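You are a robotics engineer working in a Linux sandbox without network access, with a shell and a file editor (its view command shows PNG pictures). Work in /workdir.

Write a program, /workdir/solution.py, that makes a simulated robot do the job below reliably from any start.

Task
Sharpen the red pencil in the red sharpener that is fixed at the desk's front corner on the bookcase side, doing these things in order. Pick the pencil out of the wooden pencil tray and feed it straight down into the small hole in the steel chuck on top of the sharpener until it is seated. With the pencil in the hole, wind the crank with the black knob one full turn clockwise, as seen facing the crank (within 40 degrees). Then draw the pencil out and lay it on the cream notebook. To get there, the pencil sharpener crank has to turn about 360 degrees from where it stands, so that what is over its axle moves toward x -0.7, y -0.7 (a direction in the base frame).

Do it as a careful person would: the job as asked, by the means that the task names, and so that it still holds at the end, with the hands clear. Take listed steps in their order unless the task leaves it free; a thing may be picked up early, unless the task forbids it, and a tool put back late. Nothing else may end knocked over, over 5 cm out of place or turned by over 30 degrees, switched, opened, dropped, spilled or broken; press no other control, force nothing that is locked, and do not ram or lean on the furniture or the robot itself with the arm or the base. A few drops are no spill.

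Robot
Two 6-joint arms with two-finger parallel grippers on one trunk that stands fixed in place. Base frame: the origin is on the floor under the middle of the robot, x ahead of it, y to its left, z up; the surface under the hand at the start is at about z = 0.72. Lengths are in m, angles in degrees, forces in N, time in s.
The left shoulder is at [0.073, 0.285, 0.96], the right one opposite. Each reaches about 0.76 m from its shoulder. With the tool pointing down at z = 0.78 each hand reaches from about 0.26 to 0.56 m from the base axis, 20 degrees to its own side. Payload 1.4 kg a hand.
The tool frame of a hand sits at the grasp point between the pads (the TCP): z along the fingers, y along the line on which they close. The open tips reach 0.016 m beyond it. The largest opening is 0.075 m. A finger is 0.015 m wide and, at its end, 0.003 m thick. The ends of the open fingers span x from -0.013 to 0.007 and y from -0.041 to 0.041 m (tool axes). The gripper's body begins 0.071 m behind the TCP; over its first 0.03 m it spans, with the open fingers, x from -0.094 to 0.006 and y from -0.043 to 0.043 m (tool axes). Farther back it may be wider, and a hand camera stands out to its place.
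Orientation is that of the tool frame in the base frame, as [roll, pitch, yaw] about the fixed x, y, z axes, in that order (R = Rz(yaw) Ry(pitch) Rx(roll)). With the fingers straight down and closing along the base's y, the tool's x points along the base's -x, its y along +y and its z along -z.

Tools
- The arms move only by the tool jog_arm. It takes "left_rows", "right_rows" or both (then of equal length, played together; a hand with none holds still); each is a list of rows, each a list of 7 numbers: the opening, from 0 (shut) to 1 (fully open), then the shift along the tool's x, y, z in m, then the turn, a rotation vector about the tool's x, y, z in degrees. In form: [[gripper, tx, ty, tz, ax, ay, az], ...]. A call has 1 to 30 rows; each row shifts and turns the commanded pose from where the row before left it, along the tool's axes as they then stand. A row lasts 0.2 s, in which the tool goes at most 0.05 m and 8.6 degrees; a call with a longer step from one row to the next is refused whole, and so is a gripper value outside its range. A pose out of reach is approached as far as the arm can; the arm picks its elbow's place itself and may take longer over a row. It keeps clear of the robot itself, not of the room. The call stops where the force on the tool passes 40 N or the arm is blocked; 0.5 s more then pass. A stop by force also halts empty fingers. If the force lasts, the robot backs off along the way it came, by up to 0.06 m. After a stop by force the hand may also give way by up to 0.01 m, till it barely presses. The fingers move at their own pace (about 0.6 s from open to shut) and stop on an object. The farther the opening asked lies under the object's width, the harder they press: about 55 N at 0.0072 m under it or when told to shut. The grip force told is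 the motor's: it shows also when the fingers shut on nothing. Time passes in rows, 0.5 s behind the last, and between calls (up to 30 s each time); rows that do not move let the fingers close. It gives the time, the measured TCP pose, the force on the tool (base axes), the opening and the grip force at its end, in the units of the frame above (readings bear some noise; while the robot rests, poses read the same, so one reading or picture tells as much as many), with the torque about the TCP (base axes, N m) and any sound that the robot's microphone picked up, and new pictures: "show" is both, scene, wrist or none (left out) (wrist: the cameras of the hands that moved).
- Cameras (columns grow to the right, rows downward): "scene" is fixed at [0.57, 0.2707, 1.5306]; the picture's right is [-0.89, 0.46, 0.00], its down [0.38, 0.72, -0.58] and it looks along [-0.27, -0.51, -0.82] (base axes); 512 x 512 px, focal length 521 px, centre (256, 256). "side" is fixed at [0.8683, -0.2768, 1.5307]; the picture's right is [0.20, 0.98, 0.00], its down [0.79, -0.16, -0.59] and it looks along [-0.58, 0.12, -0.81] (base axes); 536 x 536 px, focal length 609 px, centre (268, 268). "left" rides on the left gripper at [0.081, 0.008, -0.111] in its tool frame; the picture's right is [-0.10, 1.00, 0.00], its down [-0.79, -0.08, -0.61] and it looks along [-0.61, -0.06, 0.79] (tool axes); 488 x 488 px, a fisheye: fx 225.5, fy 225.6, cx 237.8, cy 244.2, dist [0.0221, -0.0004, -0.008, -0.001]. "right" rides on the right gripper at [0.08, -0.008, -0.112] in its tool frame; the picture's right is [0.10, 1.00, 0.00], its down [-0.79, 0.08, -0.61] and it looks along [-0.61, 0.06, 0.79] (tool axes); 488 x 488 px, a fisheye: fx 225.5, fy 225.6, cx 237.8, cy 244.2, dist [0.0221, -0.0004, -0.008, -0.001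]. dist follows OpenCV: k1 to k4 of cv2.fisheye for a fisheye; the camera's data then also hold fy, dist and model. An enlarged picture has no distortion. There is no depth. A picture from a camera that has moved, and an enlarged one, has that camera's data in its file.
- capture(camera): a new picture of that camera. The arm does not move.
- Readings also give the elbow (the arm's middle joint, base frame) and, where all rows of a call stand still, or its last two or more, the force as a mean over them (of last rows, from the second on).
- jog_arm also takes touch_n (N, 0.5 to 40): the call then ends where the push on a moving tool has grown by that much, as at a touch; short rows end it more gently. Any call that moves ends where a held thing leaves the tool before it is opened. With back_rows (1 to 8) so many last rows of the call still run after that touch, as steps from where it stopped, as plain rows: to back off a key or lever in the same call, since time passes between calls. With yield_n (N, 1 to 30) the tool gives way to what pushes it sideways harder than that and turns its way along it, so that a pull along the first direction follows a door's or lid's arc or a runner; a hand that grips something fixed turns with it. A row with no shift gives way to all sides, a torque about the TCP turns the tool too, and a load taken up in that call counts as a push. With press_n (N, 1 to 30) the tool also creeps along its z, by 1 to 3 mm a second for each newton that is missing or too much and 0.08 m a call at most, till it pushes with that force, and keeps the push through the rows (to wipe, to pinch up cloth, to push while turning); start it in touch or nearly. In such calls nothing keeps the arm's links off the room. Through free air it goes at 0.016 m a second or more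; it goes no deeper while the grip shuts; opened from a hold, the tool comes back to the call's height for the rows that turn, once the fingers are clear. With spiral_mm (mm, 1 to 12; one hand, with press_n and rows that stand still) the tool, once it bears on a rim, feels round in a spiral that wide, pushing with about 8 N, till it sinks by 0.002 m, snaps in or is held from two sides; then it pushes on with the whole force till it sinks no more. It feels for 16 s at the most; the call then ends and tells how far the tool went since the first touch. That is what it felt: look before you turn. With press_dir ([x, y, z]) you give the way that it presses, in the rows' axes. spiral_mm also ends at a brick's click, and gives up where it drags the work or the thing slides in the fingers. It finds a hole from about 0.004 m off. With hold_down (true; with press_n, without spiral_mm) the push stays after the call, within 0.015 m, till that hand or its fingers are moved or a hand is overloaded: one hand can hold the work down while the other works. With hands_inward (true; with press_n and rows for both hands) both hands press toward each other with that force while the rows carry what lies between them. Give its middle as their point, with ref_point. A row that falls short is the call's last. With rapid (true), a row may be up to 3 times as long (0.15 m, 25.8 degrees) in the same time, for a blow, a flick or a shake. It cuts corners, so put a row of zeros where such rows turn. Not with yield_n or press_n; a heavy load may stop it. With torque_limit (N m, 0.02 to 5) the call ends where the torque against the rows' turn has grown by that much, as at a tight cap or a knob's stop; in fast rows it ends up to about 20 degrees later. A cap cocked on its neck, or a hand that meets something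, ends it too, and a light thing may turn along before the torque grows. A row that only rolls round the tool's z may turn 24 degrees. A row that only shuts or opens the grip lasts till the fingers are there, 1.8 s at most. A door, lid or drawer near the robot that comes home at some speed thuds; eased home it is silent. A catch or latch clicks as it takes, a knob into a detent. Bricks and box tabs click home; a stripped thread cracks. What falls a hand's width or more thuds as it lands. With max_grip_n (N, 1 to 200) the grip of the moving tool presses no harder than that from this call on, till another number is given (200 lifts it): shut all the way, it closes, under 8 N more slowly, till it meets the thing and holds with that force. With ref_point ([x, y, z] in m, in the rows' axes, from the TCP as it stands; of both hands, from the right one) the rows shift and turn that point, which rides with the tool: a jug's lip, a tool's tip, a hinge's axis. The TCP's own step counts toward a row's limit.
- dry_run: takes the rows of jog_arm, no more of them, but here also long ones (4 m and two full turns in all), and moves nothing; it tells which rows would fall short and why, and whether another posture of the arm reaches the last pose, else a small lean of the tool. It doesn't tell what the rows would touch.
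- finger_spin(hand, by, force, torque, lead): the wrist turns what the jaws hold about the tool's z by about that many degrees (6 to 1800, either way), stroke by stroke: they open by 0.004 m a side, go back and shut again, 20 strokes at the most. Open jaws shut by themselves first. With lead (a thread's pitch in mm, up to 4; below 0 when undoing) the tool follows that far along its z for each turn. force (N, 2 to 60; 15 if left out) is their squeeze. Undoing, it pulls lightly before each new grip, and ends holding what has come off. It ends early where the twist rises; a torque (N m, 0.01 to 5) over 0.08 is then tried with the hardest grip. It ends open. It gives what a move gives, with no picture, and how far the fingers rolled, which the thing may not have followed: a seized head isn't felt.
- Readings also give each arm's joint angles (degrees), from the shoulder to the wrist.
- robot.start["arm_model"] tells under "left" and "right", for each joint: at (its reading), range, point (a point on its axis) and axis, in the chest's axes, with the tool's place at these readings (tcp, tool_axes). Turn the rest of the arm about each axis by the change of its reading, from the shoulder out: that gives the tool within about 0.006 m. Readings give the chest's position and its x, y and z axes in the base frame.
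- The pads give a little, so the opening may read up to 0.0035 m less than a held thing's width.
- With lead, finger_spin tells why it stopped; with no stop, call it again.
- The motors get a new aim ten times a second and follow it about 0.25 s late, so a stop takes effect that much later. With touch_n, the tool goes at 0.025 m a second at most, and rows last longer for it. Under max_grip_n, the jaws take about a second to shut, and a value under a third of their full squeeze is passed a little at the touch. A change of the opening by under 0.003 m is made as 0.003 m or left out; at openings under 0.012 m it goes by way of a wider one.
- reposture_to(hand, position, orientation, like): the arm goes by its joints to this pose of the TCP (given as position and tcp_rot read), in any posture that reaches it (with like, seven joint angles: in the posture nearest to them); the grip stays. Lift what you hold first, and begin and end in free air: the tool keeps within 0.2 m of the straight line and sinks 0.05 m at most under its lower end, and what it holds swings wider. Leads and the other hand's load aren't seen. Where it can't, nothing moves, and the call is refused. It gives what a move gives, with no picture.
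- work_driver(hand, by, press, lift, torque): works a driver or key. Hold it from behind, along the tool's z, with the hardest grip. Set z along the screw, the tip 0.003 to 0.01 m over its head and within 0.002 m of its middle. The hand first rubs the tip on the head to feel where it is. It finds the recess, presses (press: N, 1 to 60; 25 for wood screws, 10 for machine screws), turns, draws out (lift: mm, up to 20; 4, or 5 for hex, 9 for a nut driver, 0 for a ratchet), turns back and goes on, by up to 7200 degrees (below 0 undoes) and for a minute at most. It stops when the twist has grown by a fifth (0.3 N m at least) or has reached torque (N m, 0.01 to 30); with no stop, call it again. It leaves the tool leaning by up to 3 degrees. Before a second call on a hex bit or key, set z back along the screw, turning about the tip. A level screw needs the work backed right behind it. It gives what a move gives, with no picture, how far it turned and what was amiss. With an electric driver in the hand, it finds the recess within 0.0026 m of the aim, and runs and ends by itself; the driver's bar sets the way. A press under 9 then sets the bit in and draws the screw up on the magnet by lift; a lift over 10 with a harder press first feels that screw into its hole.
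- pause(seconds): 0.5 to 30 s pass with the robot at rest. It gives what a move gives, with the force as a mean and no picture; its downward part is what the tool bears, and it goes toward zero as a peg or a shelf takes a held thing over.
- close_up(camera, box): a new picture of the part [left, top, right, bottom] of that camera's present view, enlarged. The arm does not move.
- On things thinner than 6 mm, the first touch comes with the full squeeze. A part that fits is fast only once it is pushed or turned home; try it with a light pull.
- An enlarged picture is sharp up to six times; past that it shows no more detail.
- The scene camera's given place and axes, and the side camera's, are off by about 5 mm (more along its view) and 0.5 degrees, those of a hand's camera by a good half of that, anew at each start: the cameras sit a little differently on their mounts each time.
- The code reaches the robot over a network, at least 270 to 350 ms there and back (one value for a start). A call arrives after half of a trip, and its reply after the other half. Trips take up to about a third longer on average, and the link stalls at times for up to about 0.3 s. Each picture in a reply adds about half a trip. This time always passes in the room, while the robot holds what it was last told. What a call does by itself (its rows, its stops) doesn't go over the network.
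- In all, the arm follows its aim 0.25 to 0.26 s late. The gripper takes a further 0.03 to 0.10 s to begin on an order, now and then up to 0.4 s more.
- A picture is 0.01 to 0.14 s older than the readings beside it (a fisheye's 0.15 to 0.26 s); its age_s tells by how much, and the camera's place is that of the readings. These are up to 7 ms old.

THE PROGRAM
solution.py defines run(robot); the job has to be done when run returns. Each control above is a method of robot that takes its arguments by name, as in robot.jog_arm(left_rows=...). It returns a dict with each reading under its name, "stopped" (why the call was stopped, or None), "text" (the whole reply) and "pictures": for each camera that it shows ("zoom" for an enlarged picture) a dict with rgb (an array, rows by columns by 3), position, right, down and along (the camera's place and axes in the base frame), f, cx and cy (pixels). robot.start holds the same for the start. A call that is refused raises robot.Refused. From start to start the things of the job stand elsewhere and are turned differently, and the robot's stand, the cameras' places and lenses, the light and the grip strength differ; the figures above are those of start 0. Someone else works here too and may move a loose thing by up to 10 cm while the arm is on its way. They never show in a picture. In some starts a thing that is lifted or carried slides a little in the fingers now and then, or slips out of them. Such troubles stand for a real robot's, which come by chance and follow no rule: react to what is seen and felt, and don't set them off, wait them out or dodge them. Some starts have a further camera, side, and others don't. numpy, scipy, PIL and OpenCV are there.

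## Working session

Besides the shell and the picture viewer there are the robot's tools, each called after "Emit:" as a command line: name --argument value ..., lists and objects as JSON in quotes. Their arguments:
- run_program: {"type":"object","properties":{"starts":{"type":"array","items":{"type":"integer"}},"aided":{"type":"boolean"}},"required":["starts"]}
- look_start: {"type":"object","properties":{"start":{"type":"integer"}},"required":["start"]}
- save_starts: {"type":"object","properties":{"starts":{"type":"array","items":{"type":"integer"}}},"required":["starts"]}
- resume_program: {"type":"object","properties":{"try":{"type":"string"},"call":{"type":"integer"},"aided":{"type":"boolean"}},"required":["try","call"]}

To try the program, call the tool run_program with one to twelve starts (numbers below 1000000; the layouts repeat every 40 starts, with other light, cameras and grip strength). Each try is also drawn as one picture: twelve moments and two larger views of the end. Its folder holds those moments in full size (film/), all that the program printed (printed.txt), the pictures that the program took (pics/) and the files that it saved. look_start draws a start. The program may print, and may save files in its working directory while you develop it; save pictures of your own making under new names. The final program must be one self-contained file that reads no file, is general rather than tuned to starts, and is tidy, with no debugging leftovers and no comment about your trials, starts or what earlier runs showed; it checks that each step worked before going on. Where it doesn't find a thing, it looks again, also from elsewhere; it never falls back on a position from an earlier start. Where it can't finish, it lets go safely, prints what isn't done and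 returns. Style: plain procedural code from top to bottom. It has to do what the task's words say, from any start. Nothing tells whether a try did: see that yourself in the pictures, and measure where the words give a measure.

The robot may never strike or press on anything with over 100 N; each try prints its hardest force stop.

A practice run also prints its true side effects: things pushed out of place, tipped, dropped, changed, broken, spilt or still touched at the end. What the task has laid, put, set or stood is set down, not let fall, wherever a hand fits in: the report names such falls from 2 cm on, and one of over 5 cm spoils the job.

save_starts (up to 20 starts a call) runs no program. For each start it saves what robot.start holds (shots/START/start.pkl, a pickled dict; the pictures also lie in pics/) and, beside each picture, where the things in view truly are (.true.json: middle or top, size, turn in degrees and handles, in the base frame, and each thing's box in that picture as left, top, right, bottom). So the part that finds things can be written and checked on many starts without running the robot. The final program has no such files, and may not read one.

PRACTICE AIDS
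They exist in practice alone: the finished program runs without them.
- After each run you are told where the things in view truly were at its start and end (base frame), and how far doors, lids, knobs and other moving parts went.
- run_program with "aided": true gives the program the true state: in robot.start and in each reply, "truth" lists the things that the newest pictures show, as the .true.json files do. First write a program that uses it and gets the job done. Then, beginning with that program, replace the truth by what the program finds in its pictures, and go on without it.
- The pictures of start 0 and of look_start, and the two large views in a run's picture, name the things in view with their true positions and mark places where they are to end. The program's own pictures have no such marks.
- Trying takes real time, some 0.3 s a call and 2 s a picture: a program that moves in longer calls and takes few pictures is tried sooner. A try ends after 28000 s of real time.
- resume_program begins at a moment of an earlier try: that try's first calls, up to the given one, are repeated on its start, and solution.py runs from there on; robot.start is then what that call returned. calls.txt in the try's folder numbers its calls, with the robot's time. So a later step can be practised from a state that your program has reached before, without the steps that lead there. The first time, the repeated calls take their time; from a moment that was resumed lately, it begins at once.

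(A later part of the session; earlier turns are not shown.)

```bash
cd /workdir && grep -v "find_red_bar\|cone_c\| look " runs/020_start17/printed.txt | cut -c1-230 | head -190
```

```text
 122.2  find_book None ([0.5327,-0.1553,0.732] [-0.7986,-0.6018,0.]) score 0.93 | 
 122.2  mount_error [-0.0068,0.0012,-0.0008] 
 122.2  mount_error [-0.0038,-0.0005,0.0023] 
 122.2  > get_clear
 124.0    grip right 0.23 0.0169 0.1 [-1.6, -1.3, 2.0]
 126.8    move right [0.6129,-0.3253,0.7801] err [-2.2  1.2 -2.2] 0.7deg n 3 F [13.8, -2.3, -2.5] w 0.0169 q [ -5  67  48  50  69 -52] 
 126.8  find_hole scene [0.5806,0.0343,0.842] score 1.27 | 
 126.8  > pick_up
 128.8    grip right 1.0 0.0749 0.1 [5.4, 0.0, -1.4]
 128.8    > locate_pencil
 128.8      trace_shaft scene [[0.5728,-0.3337,0.7275],[0.6818,-0.2373,0.7275]] score 0.56 | 
 132.3      move right [0.5815,-0.3247,0.88] err [1.9 1.5 0.3] 0.4deg n 2 F [8.7, 0.4, 0.3] w 0.0749 q [ -6  52  52  59  69 -52] 
 133.7      move right [0.5612,-0.344,0.89] err [-2.2 -0.7 -0.8] 0.8deg n 1 F [-5.1, 0.9, -2.8] w 0.0749 q [ -6  51  51  66  75 -49] 
 133.7      trace_shaft right [[0.587,-0.3281,0.7275],[0.696,-0.2303,0.7275]] score 0.90 | 
 138.3    move right [0.6117,-0.3059,0.7992] err [ 4.  -0.8 -0.4] 0.4deg n 2 F [8.3, -1.1, -0.6] w 0.0169 q [ -2  73  30  63  76 -44] 
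 138.3    trace_shaft right [[0.5854,-0.3264,0.7275],[0.6475,-0.2712,0.7275]] score 0.99 | 
 141.5    move right [0.6103,-0.3043,0.7842] err [0.9 0.1 2.8] 0.5deg n 2 F [6.3, -1.1, -1.3] w 0.0169 q [ -2  70  39  56  76 -44] 
 141.5    trace_shaft right [[0.5864,-0.3266,0.7275],[0.6477,-0.2722,0.7275]] score 0.99 | 
 143.6    move right [0.6111,-0.3046,0.784] err [-0.3  0.6  0.5] 0.0deg n 1 F [7.5, 0.1, -1.4] w 0.0169 q [ -2  70  39  56  76 -44] 
 144.6    move right [0.6111,-0.3046,0.7815] err [0.8 0.1 3. ] 0.3deg n 1 F [-0.1, -0.4, 1.5] w 0.0169 q [ -2  70  39  56  76 -44] 
 145.7    move right [0.611,-0.3046,0.7815] err [ 1.2  0.1 -0.4] 0.1deg n 1 F [3.5, -0.5, -0.4] w 0.0169 q [ -2  70  40  55  76 -44] 
 145.7    trace_shaft right [[0.5865,-0.3275,0.7275],[0.6488,-0.2719,0.7275]] score 0.99 | 
 147.9    move right [0.611,-0.3054,0.7781] err [-1.1 -0.2 -2.7] 0.4deg n 1 F [4.0, 0.1, 1.6] w 0.0169 q [ -2  70  42  54  76 -44] 
 148.9    move right [0.6111,-0.3053,0.7724] err [-0.8  0.   2.9] 0.1deg n 1 F [-0.3, 0.1, -0.3] w 0.0169 q [ -2  70  42  54  76 -44] 
 150.0    move right [0.6111,-0.3054,0.7723] err [ 2.  -0.2  5.3] 0.6deg n 1 F [-1.2, -0.1, -0.1] w 0.0169 q [ -2  70  41  54  76 -44] 
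 150.0    trace_shaft right [[0.5868,-0.3283,0.7275],[0.6493,-0.2721,0.7275]] score 0.99 | 
 152.1    move right [0.6111,-0.306,0.7746] err [ 0.9  0.7 -2.7] 0.1deg n 1 F [3.8, 0.1, 0.5] w 0.0169 q [ -2  70  43  52  76 -44] 
 153.1    move right [0.6111,-0.306,0.7689] err [-1.3  0.4 -2.3] 0.3deg n 1 F [3.4, -0.7, -0.3] w 0.0169 q [ -2  70  44  51  76 -44] 
 154.2    move right [0.6112,-0.306,0.7636] err [-1.4  0.5  2.8] 0.0deg n 1 F [-3.0, 0.6, -0.9] w 0.0169 q [ -2  70  44  51  76 -44] 
 154.2    trace_shaft right [[0.5874,-0.3286,0.7275],[0.6493,-0.2718,0.7275]] score 0.99 | 
 156.4    move right [0.6115,-0.3062,0.7634] err [2.8 0.3 4.2] 0.8deg n 1 F [-6.6, 1.1, 0.8] w 0.0169 q [ -2  70  42  51  76 -44] 
 157.4    move right [0.6112,-0.3061,0.7646] err [-2.6  0.1 -7.6] 0.9deg n 1 F [7.6, -0.3, -0.5] w 0.0169 q [ -2  70  45  50  76 -44] 
 158.5    move right [0.6115,-0.3062,0.754] err [ 3.  -0.   8.9] 1.0deg n 1 F [-7.9, 0.8, 1.2] w 0.0169 q [ -2  70  43  50  76 -44] 
 158.5    trace_shaft right [[0.5872,-0.3295,0.7275],[0.6491,-0.2713,0.7275]] score 0.99 | 
 160.9    move right [0.6107,-0.3068,0.7599] err [-3.6 -0.5 -9.8] 1.1deg n 1 F [-7.5, 0.9, -0.1] w 0.0169 q [ -2  70  46  48  75 -45] 
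 162.0    move right [0.611,-0.3069,0.7471] err [ 2.8 -0.4  9.3] 1.0deg n 1 F [-14.3, 0.8, 1.6] w 0.0169 q [ -2  71  44  49  75 -45] 
 163.1    move right [0.6107,-0.3069,0.7534] err [ 1.  -0.  -2.2] 0.2deg n 1 F [2.7, -0.3, 0.4] w 0.0169 q [ -2  71  45  48  75 -45] 
 163.1    trace_shaft right [[0.5888,-0.3296,0.7275],[0.6486,-0.2693,0.7275]] score 0.90 | 
 165.2    move right [0.6112,-0.3062,0.7482] err [ 0.3 -0.7  1.3] 0.1deg n 1 F [2.2, 0.1, 0.9] w 0.0169 q [ -2  71  46  48  75 -45] 
 166.4    move right [0.6112,-0.3062,0.7465] err [0.8 0.4 1.7] 0.2deg n 1 F [7.5, -1.4, 0.2] w 0.0169 q [ -2  71  46  47  75 -45] 
 169.3    press right (3 2) {} tcp [0.6158,-0.307,0.7402] tip [0.6177,-0.3063,0.7236] F [2.2, -0.9, 4.1] held 
 171.4    press right (3 1) {} tcp [0.6189,-0.3082,0.7405] tip [0.621,-0.3076,0.7239] F [-4.1, -1.2, 5.4] held 
 174.5    move right [0.6189,-0.3082,0.7705] err [-5.   1.2 -4.4] 1.2deg n 2 F [9.0, -0.5, -1.8] w 0.0338 q [ -2  69  45  49  75 -45] 
 176.8    !! None right hand out of reach, approached as far as the arm can: row 1 (row 1: the arm can't take that pose from this posture; short by 0.007 m and 1.0 degrees)
 178.9    !! None right hand out of reach, approached as far as the arm can: row 1 (row 1: the arm can't take that pose from this posture; short by 0.009 m and 1.0 degrees)
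 181.1    !! None right hand out of reach, approached as far as the arm can: row 1 (row 1: the arm can't take that pose from this posture; short by 0.007 m and 0.0 degrees)
 184.4    !! None right hand out of reach, approached as far as the arm can: row 1 (row 1: the arm can't take that pose from this posture; short by 0.007 m and 1.0 degrees)
 185.4    move right [0.6122,-0.306,0.7992] err [ -8.7  -0.8 -13.9] 2.0deg n 10 F [-11.3, -0.1, -1.0] w 0.0169 q [ -2  78  22  69  76 -44] 
 185.4    trace_shaft right [[0.5835,-0.3247,0.7275],[0.6461,-0.2695,0.7275]] score 0.99 | 
 187.6    move right [0.6084,-0.3028,0.7842] err [ 2.2 -0.3 -3.9] 0.5deg n 1 F [10.0, -1.2, -1.2] w 0.0169 q [ -2  72  36  58  76 -44] 
 187.6    trace_shaft right [[0.5848,-0.3239,0.7275],[0.6463,-0.2697,0.7275]] score 0.99 | 
 189.8    move right [0.6099,-0.302,0.7773] err [ 1.8 -0.1  4.4] 0.4deg n 1 F [10.5, -0.8, -0.7] w 0.0169 q [ -2  71  37  57  76 -44] 
 190.8    move right [0.6097,-0.302,0.7787] err [-0.3 -0.1 -1. ] 0.1deg n 1 F [13.6, -0.5, -1.1] w 0.0169 q [ -2  71  39  56  76 -44] 
 191.8    move right [0.6098,-0.302,0.7747] err [-0.2  0.1  0.6] 0.1deg n 1 F [7.5, -0.9, -0.1] w 0.0169 q [ -2  71  40  55  76 -44] 
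 191.8    trace_shaft right [[0.5872,-0.3243,0.7275],[0.6463,-0.2675,0.7275]] score 0.99 | 
 194.0    move right [0.6107,-0.3015,0.7723] err [-0.7 -0.2  2.9] 0.1deg n 1 F [-1.6, 0.1, -1.2] w 0.0169 q [ -2  71  40  55  76 -44] 
 195.0    move right [0.6106,-0.3014,0.7722] err [ 1.7 -0.4  2.9] 0.6deg n 1 F [-5.0, -0.7, 0.7] w 0.0169 q [ -1  71  40  54  76 -44] 
 196.1    move right [0.6105,-0.3015,0.7721] err [-1.   0.7 -4.2] 0.5deg n 1 F [0.1, -0.4, -0.4] w 0.0169 q [ -1  71  42  53  75 -44] 
 196.1    trace_shaft right [[0.5859,-0.3243,0.7275],[0.6479,-0.267,0.7275]] score 0.99 | 
 198.3    move right [0.6099,-0.3019,0.7649] err [-0.2  1.2  2.9] 0.1deg n 1 F [0.0, -0.5, -0.1] w 0.0169 q [ -1  71  42  53  76 -44] 
 199.4    move right [0.6099,-0.3019,0.7648] err [0.1 0.3 2.7] 0.0deg n 1 F [-9.2, -0.1, 0.6] w 0.0169 q [ -1  71  42  53  76 -44] 
 200.4    move right [0.6099,-0.3019,0.7645] err [2.  0.1 3.7] 0.5deg n 1 F [3.7, 0.2, -0.1] w 0.0169 q [ -1  71  42  53  76 -44] 
 200.4    trace_shaft right [[0.5845,-0.3247,0.7275],[0.6491,-0.2687,0.7275]] score 0.99 | 
 202.6    move right [0.6094,-0.303,0.7652] err [ 1.   0.6 -3.6] 0.1deg n 1 F [2.9, -1.0, 0.8] w 0.0169 q [ -2  71  43  51  75 -44] 
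 203.7    move right [0.6094,-0.303,0.7586] err [-1.6  0.1 -2.5] 0.3deg n 1 F [5.6, -0.7, -1.0] w 0.0169 q [ -2  70  44  50  75 -44] 
 204.7    move right [0.6095,-0.303,0.7531] err [ 2.4 -0.1  6.4] 0.6deg n 1 F [-12.8, 1.1, 2.5] w 0.0169 q [ -2  71  43  50  75 -44] 
 204.7    trace_shaft right [[0.585,-0.326,0.7275],[0.6487,-0.269,0.7275]] score 0.98 | 
 206.8    move right [0.6094,-0.3039,0.7565] err [-1.9  0.7 -5.3] 0.6deg n 1 F [4.8, 0.3, -0.6] w 0.0169 q [ -2  70  46  49  75 -44] 
 207.9    move right [0.6095,-0.3039,0.7482] err [2.7 0.1 7.5] 0.8deg n 1 F [-11.5, 1.3, 1.3] w 0.0169 q [ -2  71  44  49  75 -44] 
 208.9    move right [0.6093,-0.3039,0.7527] err [-0.6  0.3 -4.6] 0.3deg n 1 F [6.8, 0.2, 0.9] w 0.0169 q [ -2  71  46  48  75 -44] 
 208.9    trace_shaft right [[0.5855,-0.3257,0.7275],[0.6143,-0.3002,0.7275]] score 0.85 | 
 212.9    press right (3 2) {} tcp [0.61,-0.3042,0.7467] tip [0.611,-0.3036,0.73] F [-1.3, 0.0, 5.4] held 
 214.1    grip right 0 0.0 44.0 [1.7, 1.2, 4.0]
Trouble with feeding the pencil into the sharpener: the right hand missed the pencil.
 214.1  > get_clear
 215.4    grip right 0.23 0.0169 0.3 [-3.0, -1.1, 3.8]
 218.1    move right [0.6033,-0.3146,0.7835] err [-2.1  0.6 -1.7] 0.3deg n 4 F [2.8, 0.3, -3.1] w 0.0169 q [ -3  63  53  47  75 -45] 
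 218.1  > pick_up
 219.6    grip right 1.0 0.0745 0.0 [5.1, -0.3, -0.6]
 219.6    > locate_pencil
 219.6      trace_shaft scene [[0.564,-0.3238,0.7275],[0.6791,-0.234,0.7275]] score 0.67 | 
 223.0      move right [0.5717,-0.314,0.88] err [1.5 0.1 2.4] 0.6deg n 2 F [9.0, 1.0, 0.1] w 0.0745 q [ -3  49  57  57  75 -45] 
 224.2      move right [0.5518,-0.3334,0.89] err [ 1.7 -0.9  1.8] 0.5deg n 1 F [9.6, -2.0, 0.0] w 0.0745 q [ -5  46  59  60  76 -44] 
 224.2      trace_shaft right [[0.5794,-0.3178,0.7275],[0.6944,-0.2262,0.7275]] score 0.95 | 
 228.4    move right [0.6054,-0.2971,0.7992] err [ 0.3  0.3 -0.3] 0.2deg n 2 F [-7.2, -0.7, 1.3] w 0.0169 q [ -1  68  40  57  77 -40] 
 228.4    trace_shaft right [[0.5773,-0.3175,0.7275],[0.6425,-0.2654,0.7275]] score 1.00 | 
 232.7    move right [0.6032,-0.2968,0.7842] err [ 0.2  0.8 -2. ] 0.2deg n 3 F [10.4, -0.3, -2.1] w 0.0169 q [ -1  67  46  52  76 -40] 
 232.7    trace_shaft right [[0.5787,-0.3177,0.7275],[0.6428,-0.2665,0.7275]] score 0.99 | 
 234.9    move right [0.6047,-0.297,0.7792] err [ 2.2 -0.2  7.4] 0.7deg n 1 F [2.6, 0.6, -0.6] w 0.0169 q [ -1  67  45  52  76 -40] 
 236.0    move right [0.6045,-0.297,0.7836] err [-0.3  0.5 -4.1] 0.4deg n 1 F [6.8, -0.1, -1.2] w 0.0169 q [ -1  67  46  51  76 -40] 
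 237.0    move right [0.6046,-0.297,0.7765] err [0.2 0.6 2.3] 0.1deg n 1 F [1.5, -1.2, -0.1] w 0.0169 q [ -1  67  47  51  76 -40] 
 237.0    trace_shaft right [[0.5783,-0.3176,0.7275],[0.6434,-0.2661,0.7275]] score 0.99 | 
 239.3    move right [0.6042,-0.2971,0.7758] err [0.3 0.1 0.8] 0.1deg n 1 F [6.2, -0.7, -1.2] w 0.0169 q [ -1  67  47  50  76 -40] 
 240.3    move right [0.6042,-0.297,0.7736] err [-0.3  0.   0.1] 0.1deg n 1 F [11.8, -1.2, -1.1] w 0.0169 q [ -1  67  48  49  76 -40] 
 241.4    move right [0.6042,-0.2971,0.7707] err [ 0.1 -0.3  1. ] 0.2deg n 1 F [6.1, -0.5, -0.5] w 0.0169 q [ -1  67  48  49  76 -40] 
 241.4    trace_shaft right [[0.579,-0.3184,0.7275],[0.645,-0.2657,0.7275]] score 0.99 | 
 243.6    move right [0.6047,-0.2978,0.7687] err [0.4 0.2 3.4] 0.1deg n 1 F [6.0, 0.1, -1.2] w 0.0169 q [ -1  67  48  49  76 -40] 
 244.7    move right [0.6046,-0.2978,0.7691] err [ 2.2 -0.1  2.2] 0.4deg n 1 F [8.6, -0.9, 0.3] w 0.0169 q [ -1  67  49  48  76 -40] 
 245.8    move right [0.6045,-0.2978,0.7683] err [-2.4 -0.1 -5.2] 0.7deg n 1 F [3.8, -0.8, -0.8] w 0.0169 q [ -1  67  50  47  76 -40] 
 245.8    trace_shaft right [[0.5797,-0.319,0.7275],[0.6446,-0.2656,0.7275]] score 0.99 | 
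 247.9    move right [0.605,-0.298,0.7601] err [-0.7  0.7  4.2] 0.4deg n 1 F [-5.7, 0.6, -0.2] w 0.0169 q [ -1  67  50  47  76 -40] 
 249.0    move right [0.6049,-0.298,0.7613] err [3.1 0.1 3.9] 0.5deg n 1 F [-10.8, 1.6, 0.9] w 0.0169 q [ -1  67  49  47  76 -40] 
 250.0    move right [0.6047,-0.298,0.7622] err [-0.3  0.1 -3.4] 0.4deg n 1 F [2.9, 0.7, 0.9] w 0.0169 q [ -1  67  51  46  76 -40] 
 250.0    trace_shaft right [[0.5805,-0.3203,0.7275],[0.6436,-0.2633,0.7275]] score 0.99 | 
 252.2    move right [0.6043,-0.2982,0.7558] err [ 0.9 -0.   2.6] 0.3deg n 1 F [0.7, 0.2, 0.8] w 0.0169 q [ -1  67  51  45  76 -40] 
 253.2    move right [0.6042,-0.2982,0.7554] err [-1.9  0.5 -2.7] 0.3deg n 1 F [4.1, -0.1, -0.2] w 0.0169 q [ -1  67  52  44  76 -40] 
 254.3    move right [0.6043,-0.2982,0.7497] err [-0.3  0.2  3.5] 0.2deg n 1 F [-7.2, 0.1, 1.4] w 0.0169 q [ -1  67  52  44  76 -40] 
 254.3    trace_shaft right [[0.5788,-0.3187,0.7275],[0.6451,-0.2654,0.7275]] score 0.97 | 
 256.5    move right [0.6043,-0.2979,0.7502] err [ 0.2  0.  -0.5] 0.1deg n 1 F [-8.3, 1.0, 1.4] w 0.0169 q [ -1  68  51  44  76 -40] 
 257.6    move right [0.6044,-0.2979,0.7467] err [ 0.2 -0.1  1. ] 0.1deg n 1 F [-1.4, 0.5, 1.4] w 0.0169 q [ -1  68  51  44  76 -40] 
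 260.4    press right (3 2) {} tcp [0.6119,-0.2998,0.7405] tip [0.6133,-0.2993,0.7238] F [0.0, 0.5, 3.8] held 
 262.5    press right (3 1) {} tcp [0.6144,-0.3002,0.7404] tip [0.616,-0.2998,0.7237] F [-7.4, 0.8, 4.5] held 
 265.6    move right [0.6144,-0.3002,0.7704] err [-4.8  1.3 -3.9] 1.6deg n 2 F [-8.4, 0.4, -1.6] w 0.0338 q [ -1  67  49  47  76 -40] 
 269.1    move right [0.6047,-0.2978,0.7992] err [ 1.4 -0.7  2.9] 0.5deg n 3 F [-13.5, -0.5, 0.3] w 0.0169 q [ -1  66  43  55  77 -40] 
 269.1    trace_shaft right [[0.5769,-0.3159,0.7275],[0.641,-0.2648,0.7275]] score 1.00 | 
 271.2    move right [0.6029,-0.2952,0.7842] err [ 0.  -0.4  1.6] 0.2deg n 1 F [4.8, -0.3, 0.1] w 0.0169 q [ -1  67  44  54  77 -40] 
 271.2    trace_shaft right [[0.5795,-0.3166,0.7275],[0.6411,-0.2632,0.7275]] score 0.99 | 
 273.4    move right [0.6042,-0.2949,0.7828] err [-1.9 -0.8 -3.4] 0.5deg n 1 F [-15.3, 0.3, 0.8] w 0.0169 q [ -1  68  44  54  77 -40] 
 274.4    move right [0.6043,-0.2949,0.7764] err [-0.6  0.8  1.4] 0.1deg n 1 F [-6.4, -0.4, 1.0] w 0.0169 q [  0  69  43  54  77 -40] 
 275.5    move right [0.6043,-0.2949,0.7748] err [-1.   0.5 -0.5] 0.2deg n 1 F [-6.9, -0.3, 1.1] w 0.0169 q [  0  69  43  54  77 -40] 
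 275.5    trace_shaft right [[0.5787,-0.3169,0.7275],[0.6425,-0.2614,0.7275]] score 0.99 | 
 277.6    move right [0.6036,-0.2952,0.7713] err [ 0.1  0.9 -0.1] 0.0deg n 1 F [-5.9, -0.6, 0.4] w 0.0169 q [  0  70  43  53  77 -40] 
 278.6    move right [0.6036,-0.2952,0.7682] err [ 0.4 -0.2 -0.2] 0.2deg n 1 F [-5.9, 0.2, 1.7] w 0.0169 q [ -1  70  43  53  77 -40] 
 279.7    move right [0.6037,-0.2952,0.765] err [ 1.4 -0.2  0.7] 0.2deg n 1 F [-5.2, -0.1, 1.7] w 0.0169 q [ -1  70  43  53  77 -40] 
 279.7    trace_shaft right [[0.5794,-0.3188,0.7275],[0.6414,-0.2621,0.7275]] score 0.99 | 
 281.9    move right [0.6038,-0.2963,0.7627] err [2.4 0.9 0.9] 0.4deg n 1 F [2.2, 0.2, 1.0] w 0.0169 q [ -1  70  43  52  77 -40] 
 283.0    move right [0.6037,-0.2963,0.7606] err [-4.2  0.2 -8.9] 1.0deg n 1 F [7.9, -1.2, -0.3] w 0.0169 q [ -1  70  46  50  77 -40] 
 284.2    move right [0.6039,-0.2963,0.7487] err [ 3.2 -0.7  8.2] 1.2deg n 1 F [-14.6, 0.7, 2.3] w 0.0169 q [ -1  71  44  50  77 -40] 
 284.2    trace_shaft right [[0.5785,-0.3189,0.7275],[0.6437,-0.2629,0.7275]] score 0.99 | 
 286.3    move right [0.6033,-0.2972,0.7539] err [-0.1  0.5 -5.4] 0.4deg n 1 F [7.9, -0.3, -0.7] w 0.0169 q [ -1  71  46  49  77 -40] 
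 289.2    press right (3 2) {} tcp [0.6032,-0.2967,0.7468] tip [0.604,-0.2962,0.7301] F [4.3, -0.4, 5.1] held 
 290.4    grip right 0 0.0 43.5 [-1.4, 0.5, 4.0]
Trouble with feeding the pencil into the sharpener: the right hand missed the pencil.
 290.4  > get_clear
 292.2    grip right 0.23 0.0169 0.0 [1.5, 0.2, 1.0]
 295.0    move right [0.5932,-0.3052,0.7855] err [-3.1 -0.4 -3. ] 0.8deg n 4 F [10.8, -0.4, -3.1] w 0.0169 q [ -2  64  52  51  77 -41] 
 295.0  > pick_up
 296.5    grip right 1.0 0.0749 0.1 [2.9, -0.5, -1.4]
 296.5    > locate_pencil
 296.5      trace_shaft scene [[0.5629,-0.3218,0.7275],[0.6785,-0.2326,0.7275]] score 0.47 | 
 300.0      move right [0.5617,-0.3054,0.88] err [3.5 0.1 0.2] 0.8deg n 2 F [9.7, -0.4, -0.1] w 0.0749 q [ -2  50  55  60  77 -41] 
 301.3      move right [0.5506,-0.3313,0.89] err [-0.6  0.2 -2.6] 0.8deg n 1 F [12.4, -0.5, 0.1] w 0.0749 q [ -5  48  56  63  77 -41] 
 301.3      trace_shaft right [[0.5777,-0.3166,0.7275],[0.6938,-0.2265,0.7275]] score 0.95 | 
 305.8    move right [0.6039,-0.2963,0.7992] err [ 3.3 -0.1  2.4] 0.9deg n 2 F [3.5, -0.7, 1.1] w 0.0173 q [ -1  66  43  55  77 -39] 
 305.8    trace_shaft right [[0.576,-0.3153,0.7275],[0.641,-0.2644,0.7275]] score 1.00 | 
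 308.0    move right [0.6022,-0.2948,0.7842] err [ 2.1 -0.8 -0.6] 0.2deg n 1 F [-6.6, -0.2, 1.4] w 0.0173 q [ -1  67  45  53  77 -39] 
 308.0    trace_shaft right [[0.5763,-0.3148,0.7275],[0.6416,-0.2645,0.7275]] score 1.00 | 
 310.1    move right [0.6027,-0.2944,0.7806] err [-3.  -0.1 -6.4] 0.8deg n 1 F [2.8, 0.0, 0.6] w 0.0173 q [  0  67  47  51  77 -39] 
 311.2    move right [0.6029,-0.2945,0.7712] err [2.1 0.4 4.5] 0.8deg n 1 F [-13.9, -0.3, 0.5] w 0.0173 q [  0  68  45  52  77 -39] 
 312.2    move right [0.6027,-0.2944,0.7727] err [ 0.2  0.5 -1.3] 0.3deg n 1 F [2.2, -0.7, -0.7] w 0.0173 q [  0  68  46  51  77 -39] 
 312.2    trace_shaft right [[0.5767,-0.3145,0.7275],[0.6421,-0.2634,0.7275]] score 0.99 | 
 314.4    move right [0.6029,-0.2941,0.7684] err [-1.1  0.1  0.5] 0.2deg n 1 F [1.7, 0.3, 1.7] w 0.0173 q [  0  68  47  50  77 -39] 
 315.5    move right [0.603,-0.2941,0.7659] err [-0.9  0.4  2.6] 0.1deg n 1 F [-6.6, -1.5, 1.3] w 0.0173 q [  0  68  47  50  77 -39] 
 316.5    move right [0.603,-0.2941,0.7655] err [-1.   0.1  0.1] 0.1deg n 1 F [-5.7, 0.0, 0.5] w 0.0173 q [  0  68  47  50  77 -39] 
 316.5    trace_shaft right [[0.5772,-0.3151,0.7275],[0.6425,-0.2639,0.7275]] score 0.99 | 
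 318.7    move right [0.6034,-0.2945,0.7626] err [-1.4  0.1 -1.5] 0.2deg n 1 F [-8.0, 0.4, 0.7] w 0.0173 q [  0  69  46  50  77 -39] 
 320.0    move right [0.6035,-0.2945,0.7581] err [2.9 0.5 0.5] 0.4deg n 1 F [0.5, 0.5, 0.1] w 0.0173 q [  0  70  45  50  77 -39] 
 321.1    move right [0.6033,-0.2945,0.7556] err [-0.2 -0.7 -3.5] 0.4deg n 1 F [3.8, -0.5, 0.1] w 0.0173 q [  0  70  46  49  77 -39] 
 321.1    trace_shaft right [[0.5776,-0.3157,0.7275],[0.6445,-0.2632,0.7275]] score 0.97 | 
 323.2    move right [0.604,-0.2951,0.7491] err [0.2 0.5 2.7] 0.3deg n 1 F [2.7, 0.2, 1.0] w 0.0173 q [  0  70  46  48  77 -39] 
 324.3    move right [0.6039,-0.2951,0.7488] err [-0.1 -0.   0. ] 0.0deg n 1 F [1.9, -0.3, 0.4] w 0.0173 q [  0  70  47  48  77 -39] 
 327.2    press right (3 2) {} tcp [0.608,-0.297,0.7402] tip [0.6088,-0.2967,0.7235] F [-6.3, 0.0, 3.6] held 
 329.2    press right (3 1) {} tcp [0.6096,-0.2974,0.7404] tip [0.6104,-0.2971,0.7237] F [-3.1, 0.4, 5.0] held 
 332.6    move right [0.6096,-0.2974,0.7704] err [-1.2  0.7 -2.4] 0.3deg n 2 F [-0.1, 0.4, -1.6] w 0.0331 q [ -1  69  45  50  77 -39] 
 333.9    move right [0.6037,-0.2952,0.7992] err [-0.6 -0.9 -0.7] 0.3deg n 1 F [-0.4, -0.2, -1.5] w 0.0173 q [ -1  66  44  54  77 -39] 
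 333.9    trace_shaft right [[0.5759,-0.3139,0.7275],[0.6415,-0.2631,0.7275]] score 1.00 | 
 337.1    move right [0.6022,-0.2936,0.7842] err [ 2.8 -0.2  3.1] 0.8deg n 2 F [6.4, 0.7, 1.2] w 0.0173 q [  0  66  46  51  77 -38] 
 337.1    trace_shaft right [[0.5779,-0.3152,0.7275],[0.6391,-0.2613,0.7275]] score 0.99 | 
 339.2    move right [0.6021,-0.2933,0.7843] err [-2.8  0.7 -7.5] 1.0deg n 1 F [4.1, -0.1, -1.0] w 0.0173 q [  0  66  49  50  77 -38] 
 340.3    move right [0.6024,-0.2933,0.7738] err [-0.7  0.4  5. ] 0.6deg n 1 F [-7.0, -0.6, 0.1] w 0.0173 q [  0  66  48  50  77 -38] 
 341.4    move right [0.6022,-0.2933,0.7758] err [0.7 0.2 1.5] 0.1deg n 1 F [2.9, 1.2, -0.3] w 0.0173 q [  0  66  48  50  77 -38] 
 341.4    trace_shaft right [[0.5761,-0.3141,0.7275],[0.6419,-0.2618,0.7275]] score 0.99 | 
 343.5    move right [0.6018,-0.2935,0.7743] err [ 1.8 -0.2  0.5] 0.2deg n 1 F [2.7, -0.5, 2.3] w 0.0173 q [  0  66  48  49  77 -38] 
 344.7    move right [0.6018,-0.2935,0.7718] err [-1.6  0.2 -4.1] 0.5deg n 1 F [2.5, 0.0, 1.1] w 0.0173 q [  0  66  50  48  77 -38] 
 345.7    move right [0.6019,-0.2935,0.7647] err [-0.5 -0.   3.2] 0.2deg n 1 F [-10.2, 0.5, 2.1] w 0.0173 q [  0  66  50  48  77 -38] 
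 345.7    trace_shaft right [[0.578,-0.3152,0.7275],[0.64,-0.2599,0.7275]] score 0.99 | 
 348.1    move right [0.6024,-0.2931,0.7649] err [-0.5  0.1 -1.9] 0.2deg n 1 F [-7.8, -0.1, -0.2] w 0.0173 q [  0  67  49  48  77 -38] 
 349.1    move right [0.6025,-0.2931,0.76] err [-0.5 -0.1  0.8] 0.1deg n 1 F [-9.0, 0.4, 1.8] w 0.0173 q [  0  68  49  48  77 -38] 
 350.2    move right [0.6025,-0.2931,0.7578] err [ 0.6 -0.1 -0.5] 0.0deg n 1 F [-7.5, 0.4, 1.6] w 0.0173 q [  0  68  48  48  77 -38] 
 350.2    trace_shaft right [[0.5771,-0.3137,0.7275],[0.642,-0.2603,0.7275]] score 0.99 | 
 352.3    move right [0.6025,-0.2927,0.7543] err [ 3.5 -0.1  3.3] 0.8deg n 1 F [0.2, -0.7, 0.9] w 0.0173 q [  0  68  48  47  77 -38] 
 353.4    move right [0.6023,-0.2927,0.7546] err [-1.9  0.5 -6.6] 0.6deg n 1 F [10.1, -1.1, 0.0] w 0.0173 q [  0  68  51  45  77 -38] 
 356.2    press right (3 2) {} tcp [0.6017,-0.2924,0.7468] tip [0.6027,-0.2917,0.7301] F [-0.8, 0.0, 4.5] held 
 357.5    grip right 0 0.0 41.3 [1.5, -0.9, 4.0]
Trouble with feeding the pencil into the sharpener: the right hand missed the pencil.
 357.5  > get_clear
 358.8    grip right 0.23 0.0169 0.2 [-5.6, -0.9, 3.6]
 361.5    move right [0.5943,-0.3012,0.7838] err [-3.6  0.  -4. ] 0.5deg n 4 F [12.3, -1.1, -2.2] w 0.0169 q [ -1  61  57  45  77 -39] 
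 361.5  > pick_up
 362.9    grip right 1.0 0.0745 0.0 [3.1, -0.3, -1.2]
```

View /workdir/runs/020_start17/film.png

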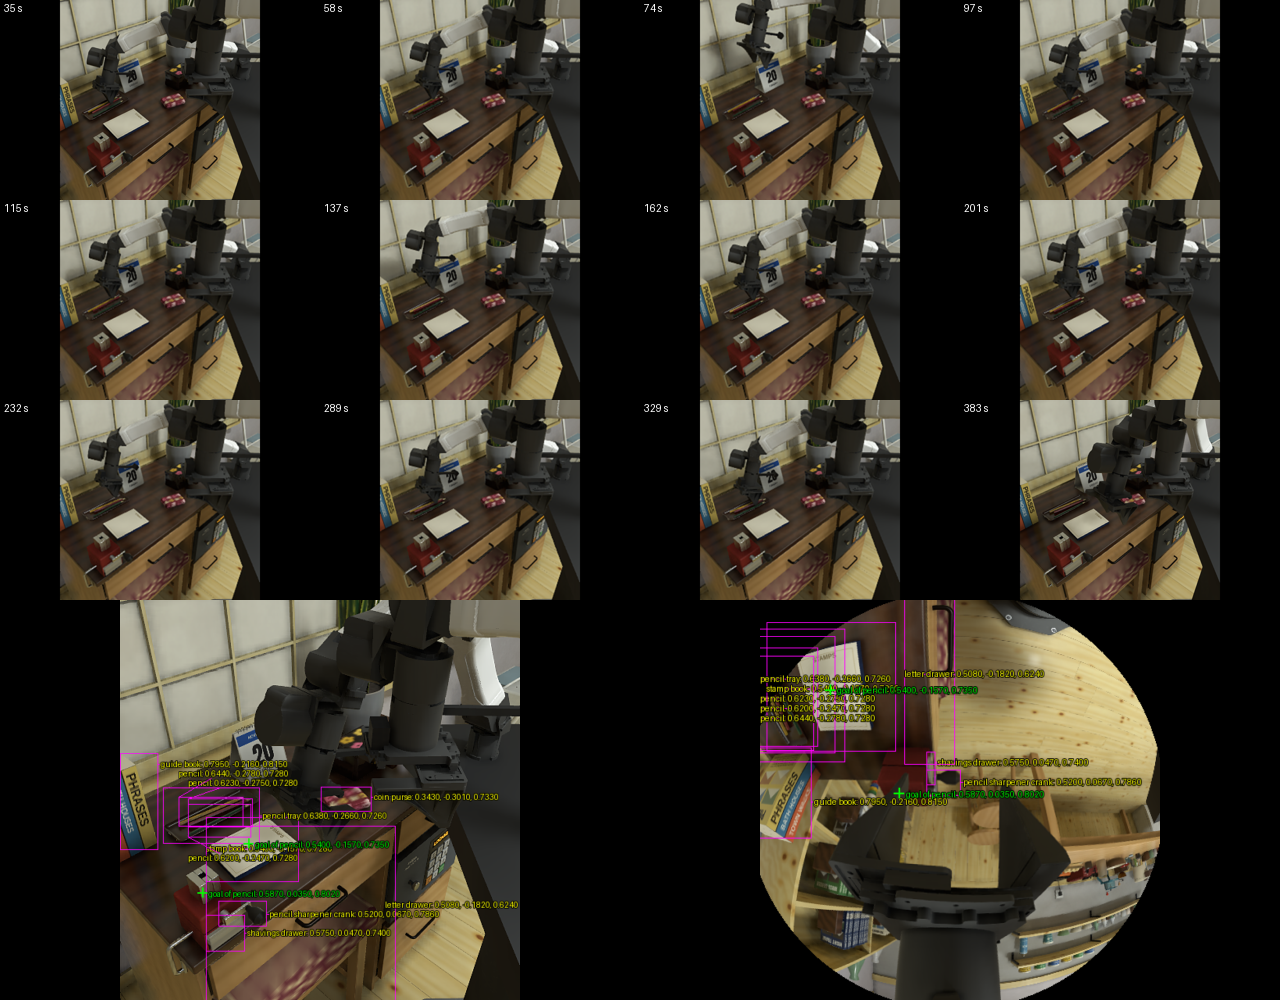

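```bash
cd /workdir && python3 ov.py 020_start17 150 210 trace_shaft && grep -v "find_red_bar.*right\|cone_c\| look " runs/020_start17/printed.txt | cut -c1-230 | sed -n 186,215p
```

```text
11
 356.2    press right (3 2) {} tcp [0.6017,-0.2924,0.7468] tip [0.6027,-0.2917,0.7301] F [-0.8, 0.0, 4.5] held 
 357.5    grip right 0 0.0 41.3 [1.5, -0.9, 4.0]
Trouble with feeding the pencil into the sharpener: the right hand missed the pencil.
 357.5  > get_clear
 358.8    grip right 0.23 0.0169 0.2 [-5.6, -0.9, 3.6]
 361.5    move right [0.5943,-0.3012,0.7838] err [-3.6  0.  -4. ] 0.5deg n 4 F [12.3, -1.1, -2.2] w 0.0169 q [ -1  61  57  45  77 -39] 
 361.5  > pick_up
 362.9    grip right 1.0 0.0745 0.0 [3.1, -0.3, -1.2]
 362.9    > locate_pencil
 362.9      find_red_bar scene ([0.4036,0.1021,0.7275] [-0.7071,-0.7071,0.]) score 0.39 | 
 362.9      trace_shaft scene [[0.3042,0.0053,0.7275],[0.4781,0.1765,0.7275]] score 0.39 | 
 366.4      move right [0.562,-0.302,0.88] err [2.2 0.7 1.7] 0.5deg n 2 F [4.3, 0.9, -1.1] w 0.0745 q [ -2  47  60  55  76 -39] 
 369.8      !! None right hand out of reach, approached as far as the arm can: row 12 (row 12: the arm would meet the other arm; short by 0.008 m and 0.0 degrees)
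 370.8      !! None right hand out of reach, approached as far as the arm can: row 1 (row 1: the arm would meet the other arm; short by 0.022 m and 0.0 degrees)
Trouble with feeding the pencil into the sharpener: the right hand does not get to its place.
 370.8  > get_clear
 371.9    grip right 1.0 0.0745 0.1 [-4.6, -3.9, -0.9]
 372.9    !! None right hand out of reach, approached as far as the arm can: row 1 (row 1: the arm would meet the other arm; short by 0.012 m and 0.0 degrees)
 374.0    !! None right hand out of reach, approached as far as the arm can: row 1 (row 1: the arm would meet the other arm; short by 0.012 m and 0.0 degrees)
Trouble with getting clear: the right hand does not get to its place.
 374.0  > pick_up
 375.1    grip right 1.0 0.0745 0.0 [-2.8, -2.6, -1.2]
 375.1    > locate_pencil
 375.1      find_red_bar scene ([0.4026,0.1011,0.7275] [-0.7071,-0.7071,0.]) score 0.39 | 
 375.1      trace_shaft scene [[0.3031,0.0046,0.7275],[0.4779,0.1763,0.7275]] score 0.39 | 
 378.2      !! None right hand out of reach, approached as far as the arm can: row 1 (row 1: the arm would meet the other arm; short by 0.024 m and 0.0 degrees)
 379.3      !! None right hand out of reach, approached as far as the arm can: row 1 (row 1: the arm would meet the other arm; short by 0.024 m and 0.0 degrees)
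Trouble with feeding the pencil into the sharpener: the right hand does not get to its place.
 379.3  > get_clear
 380.3    grip right 1.0 0.0745 0.0 [-2.8, -2.8, -1.0]
```

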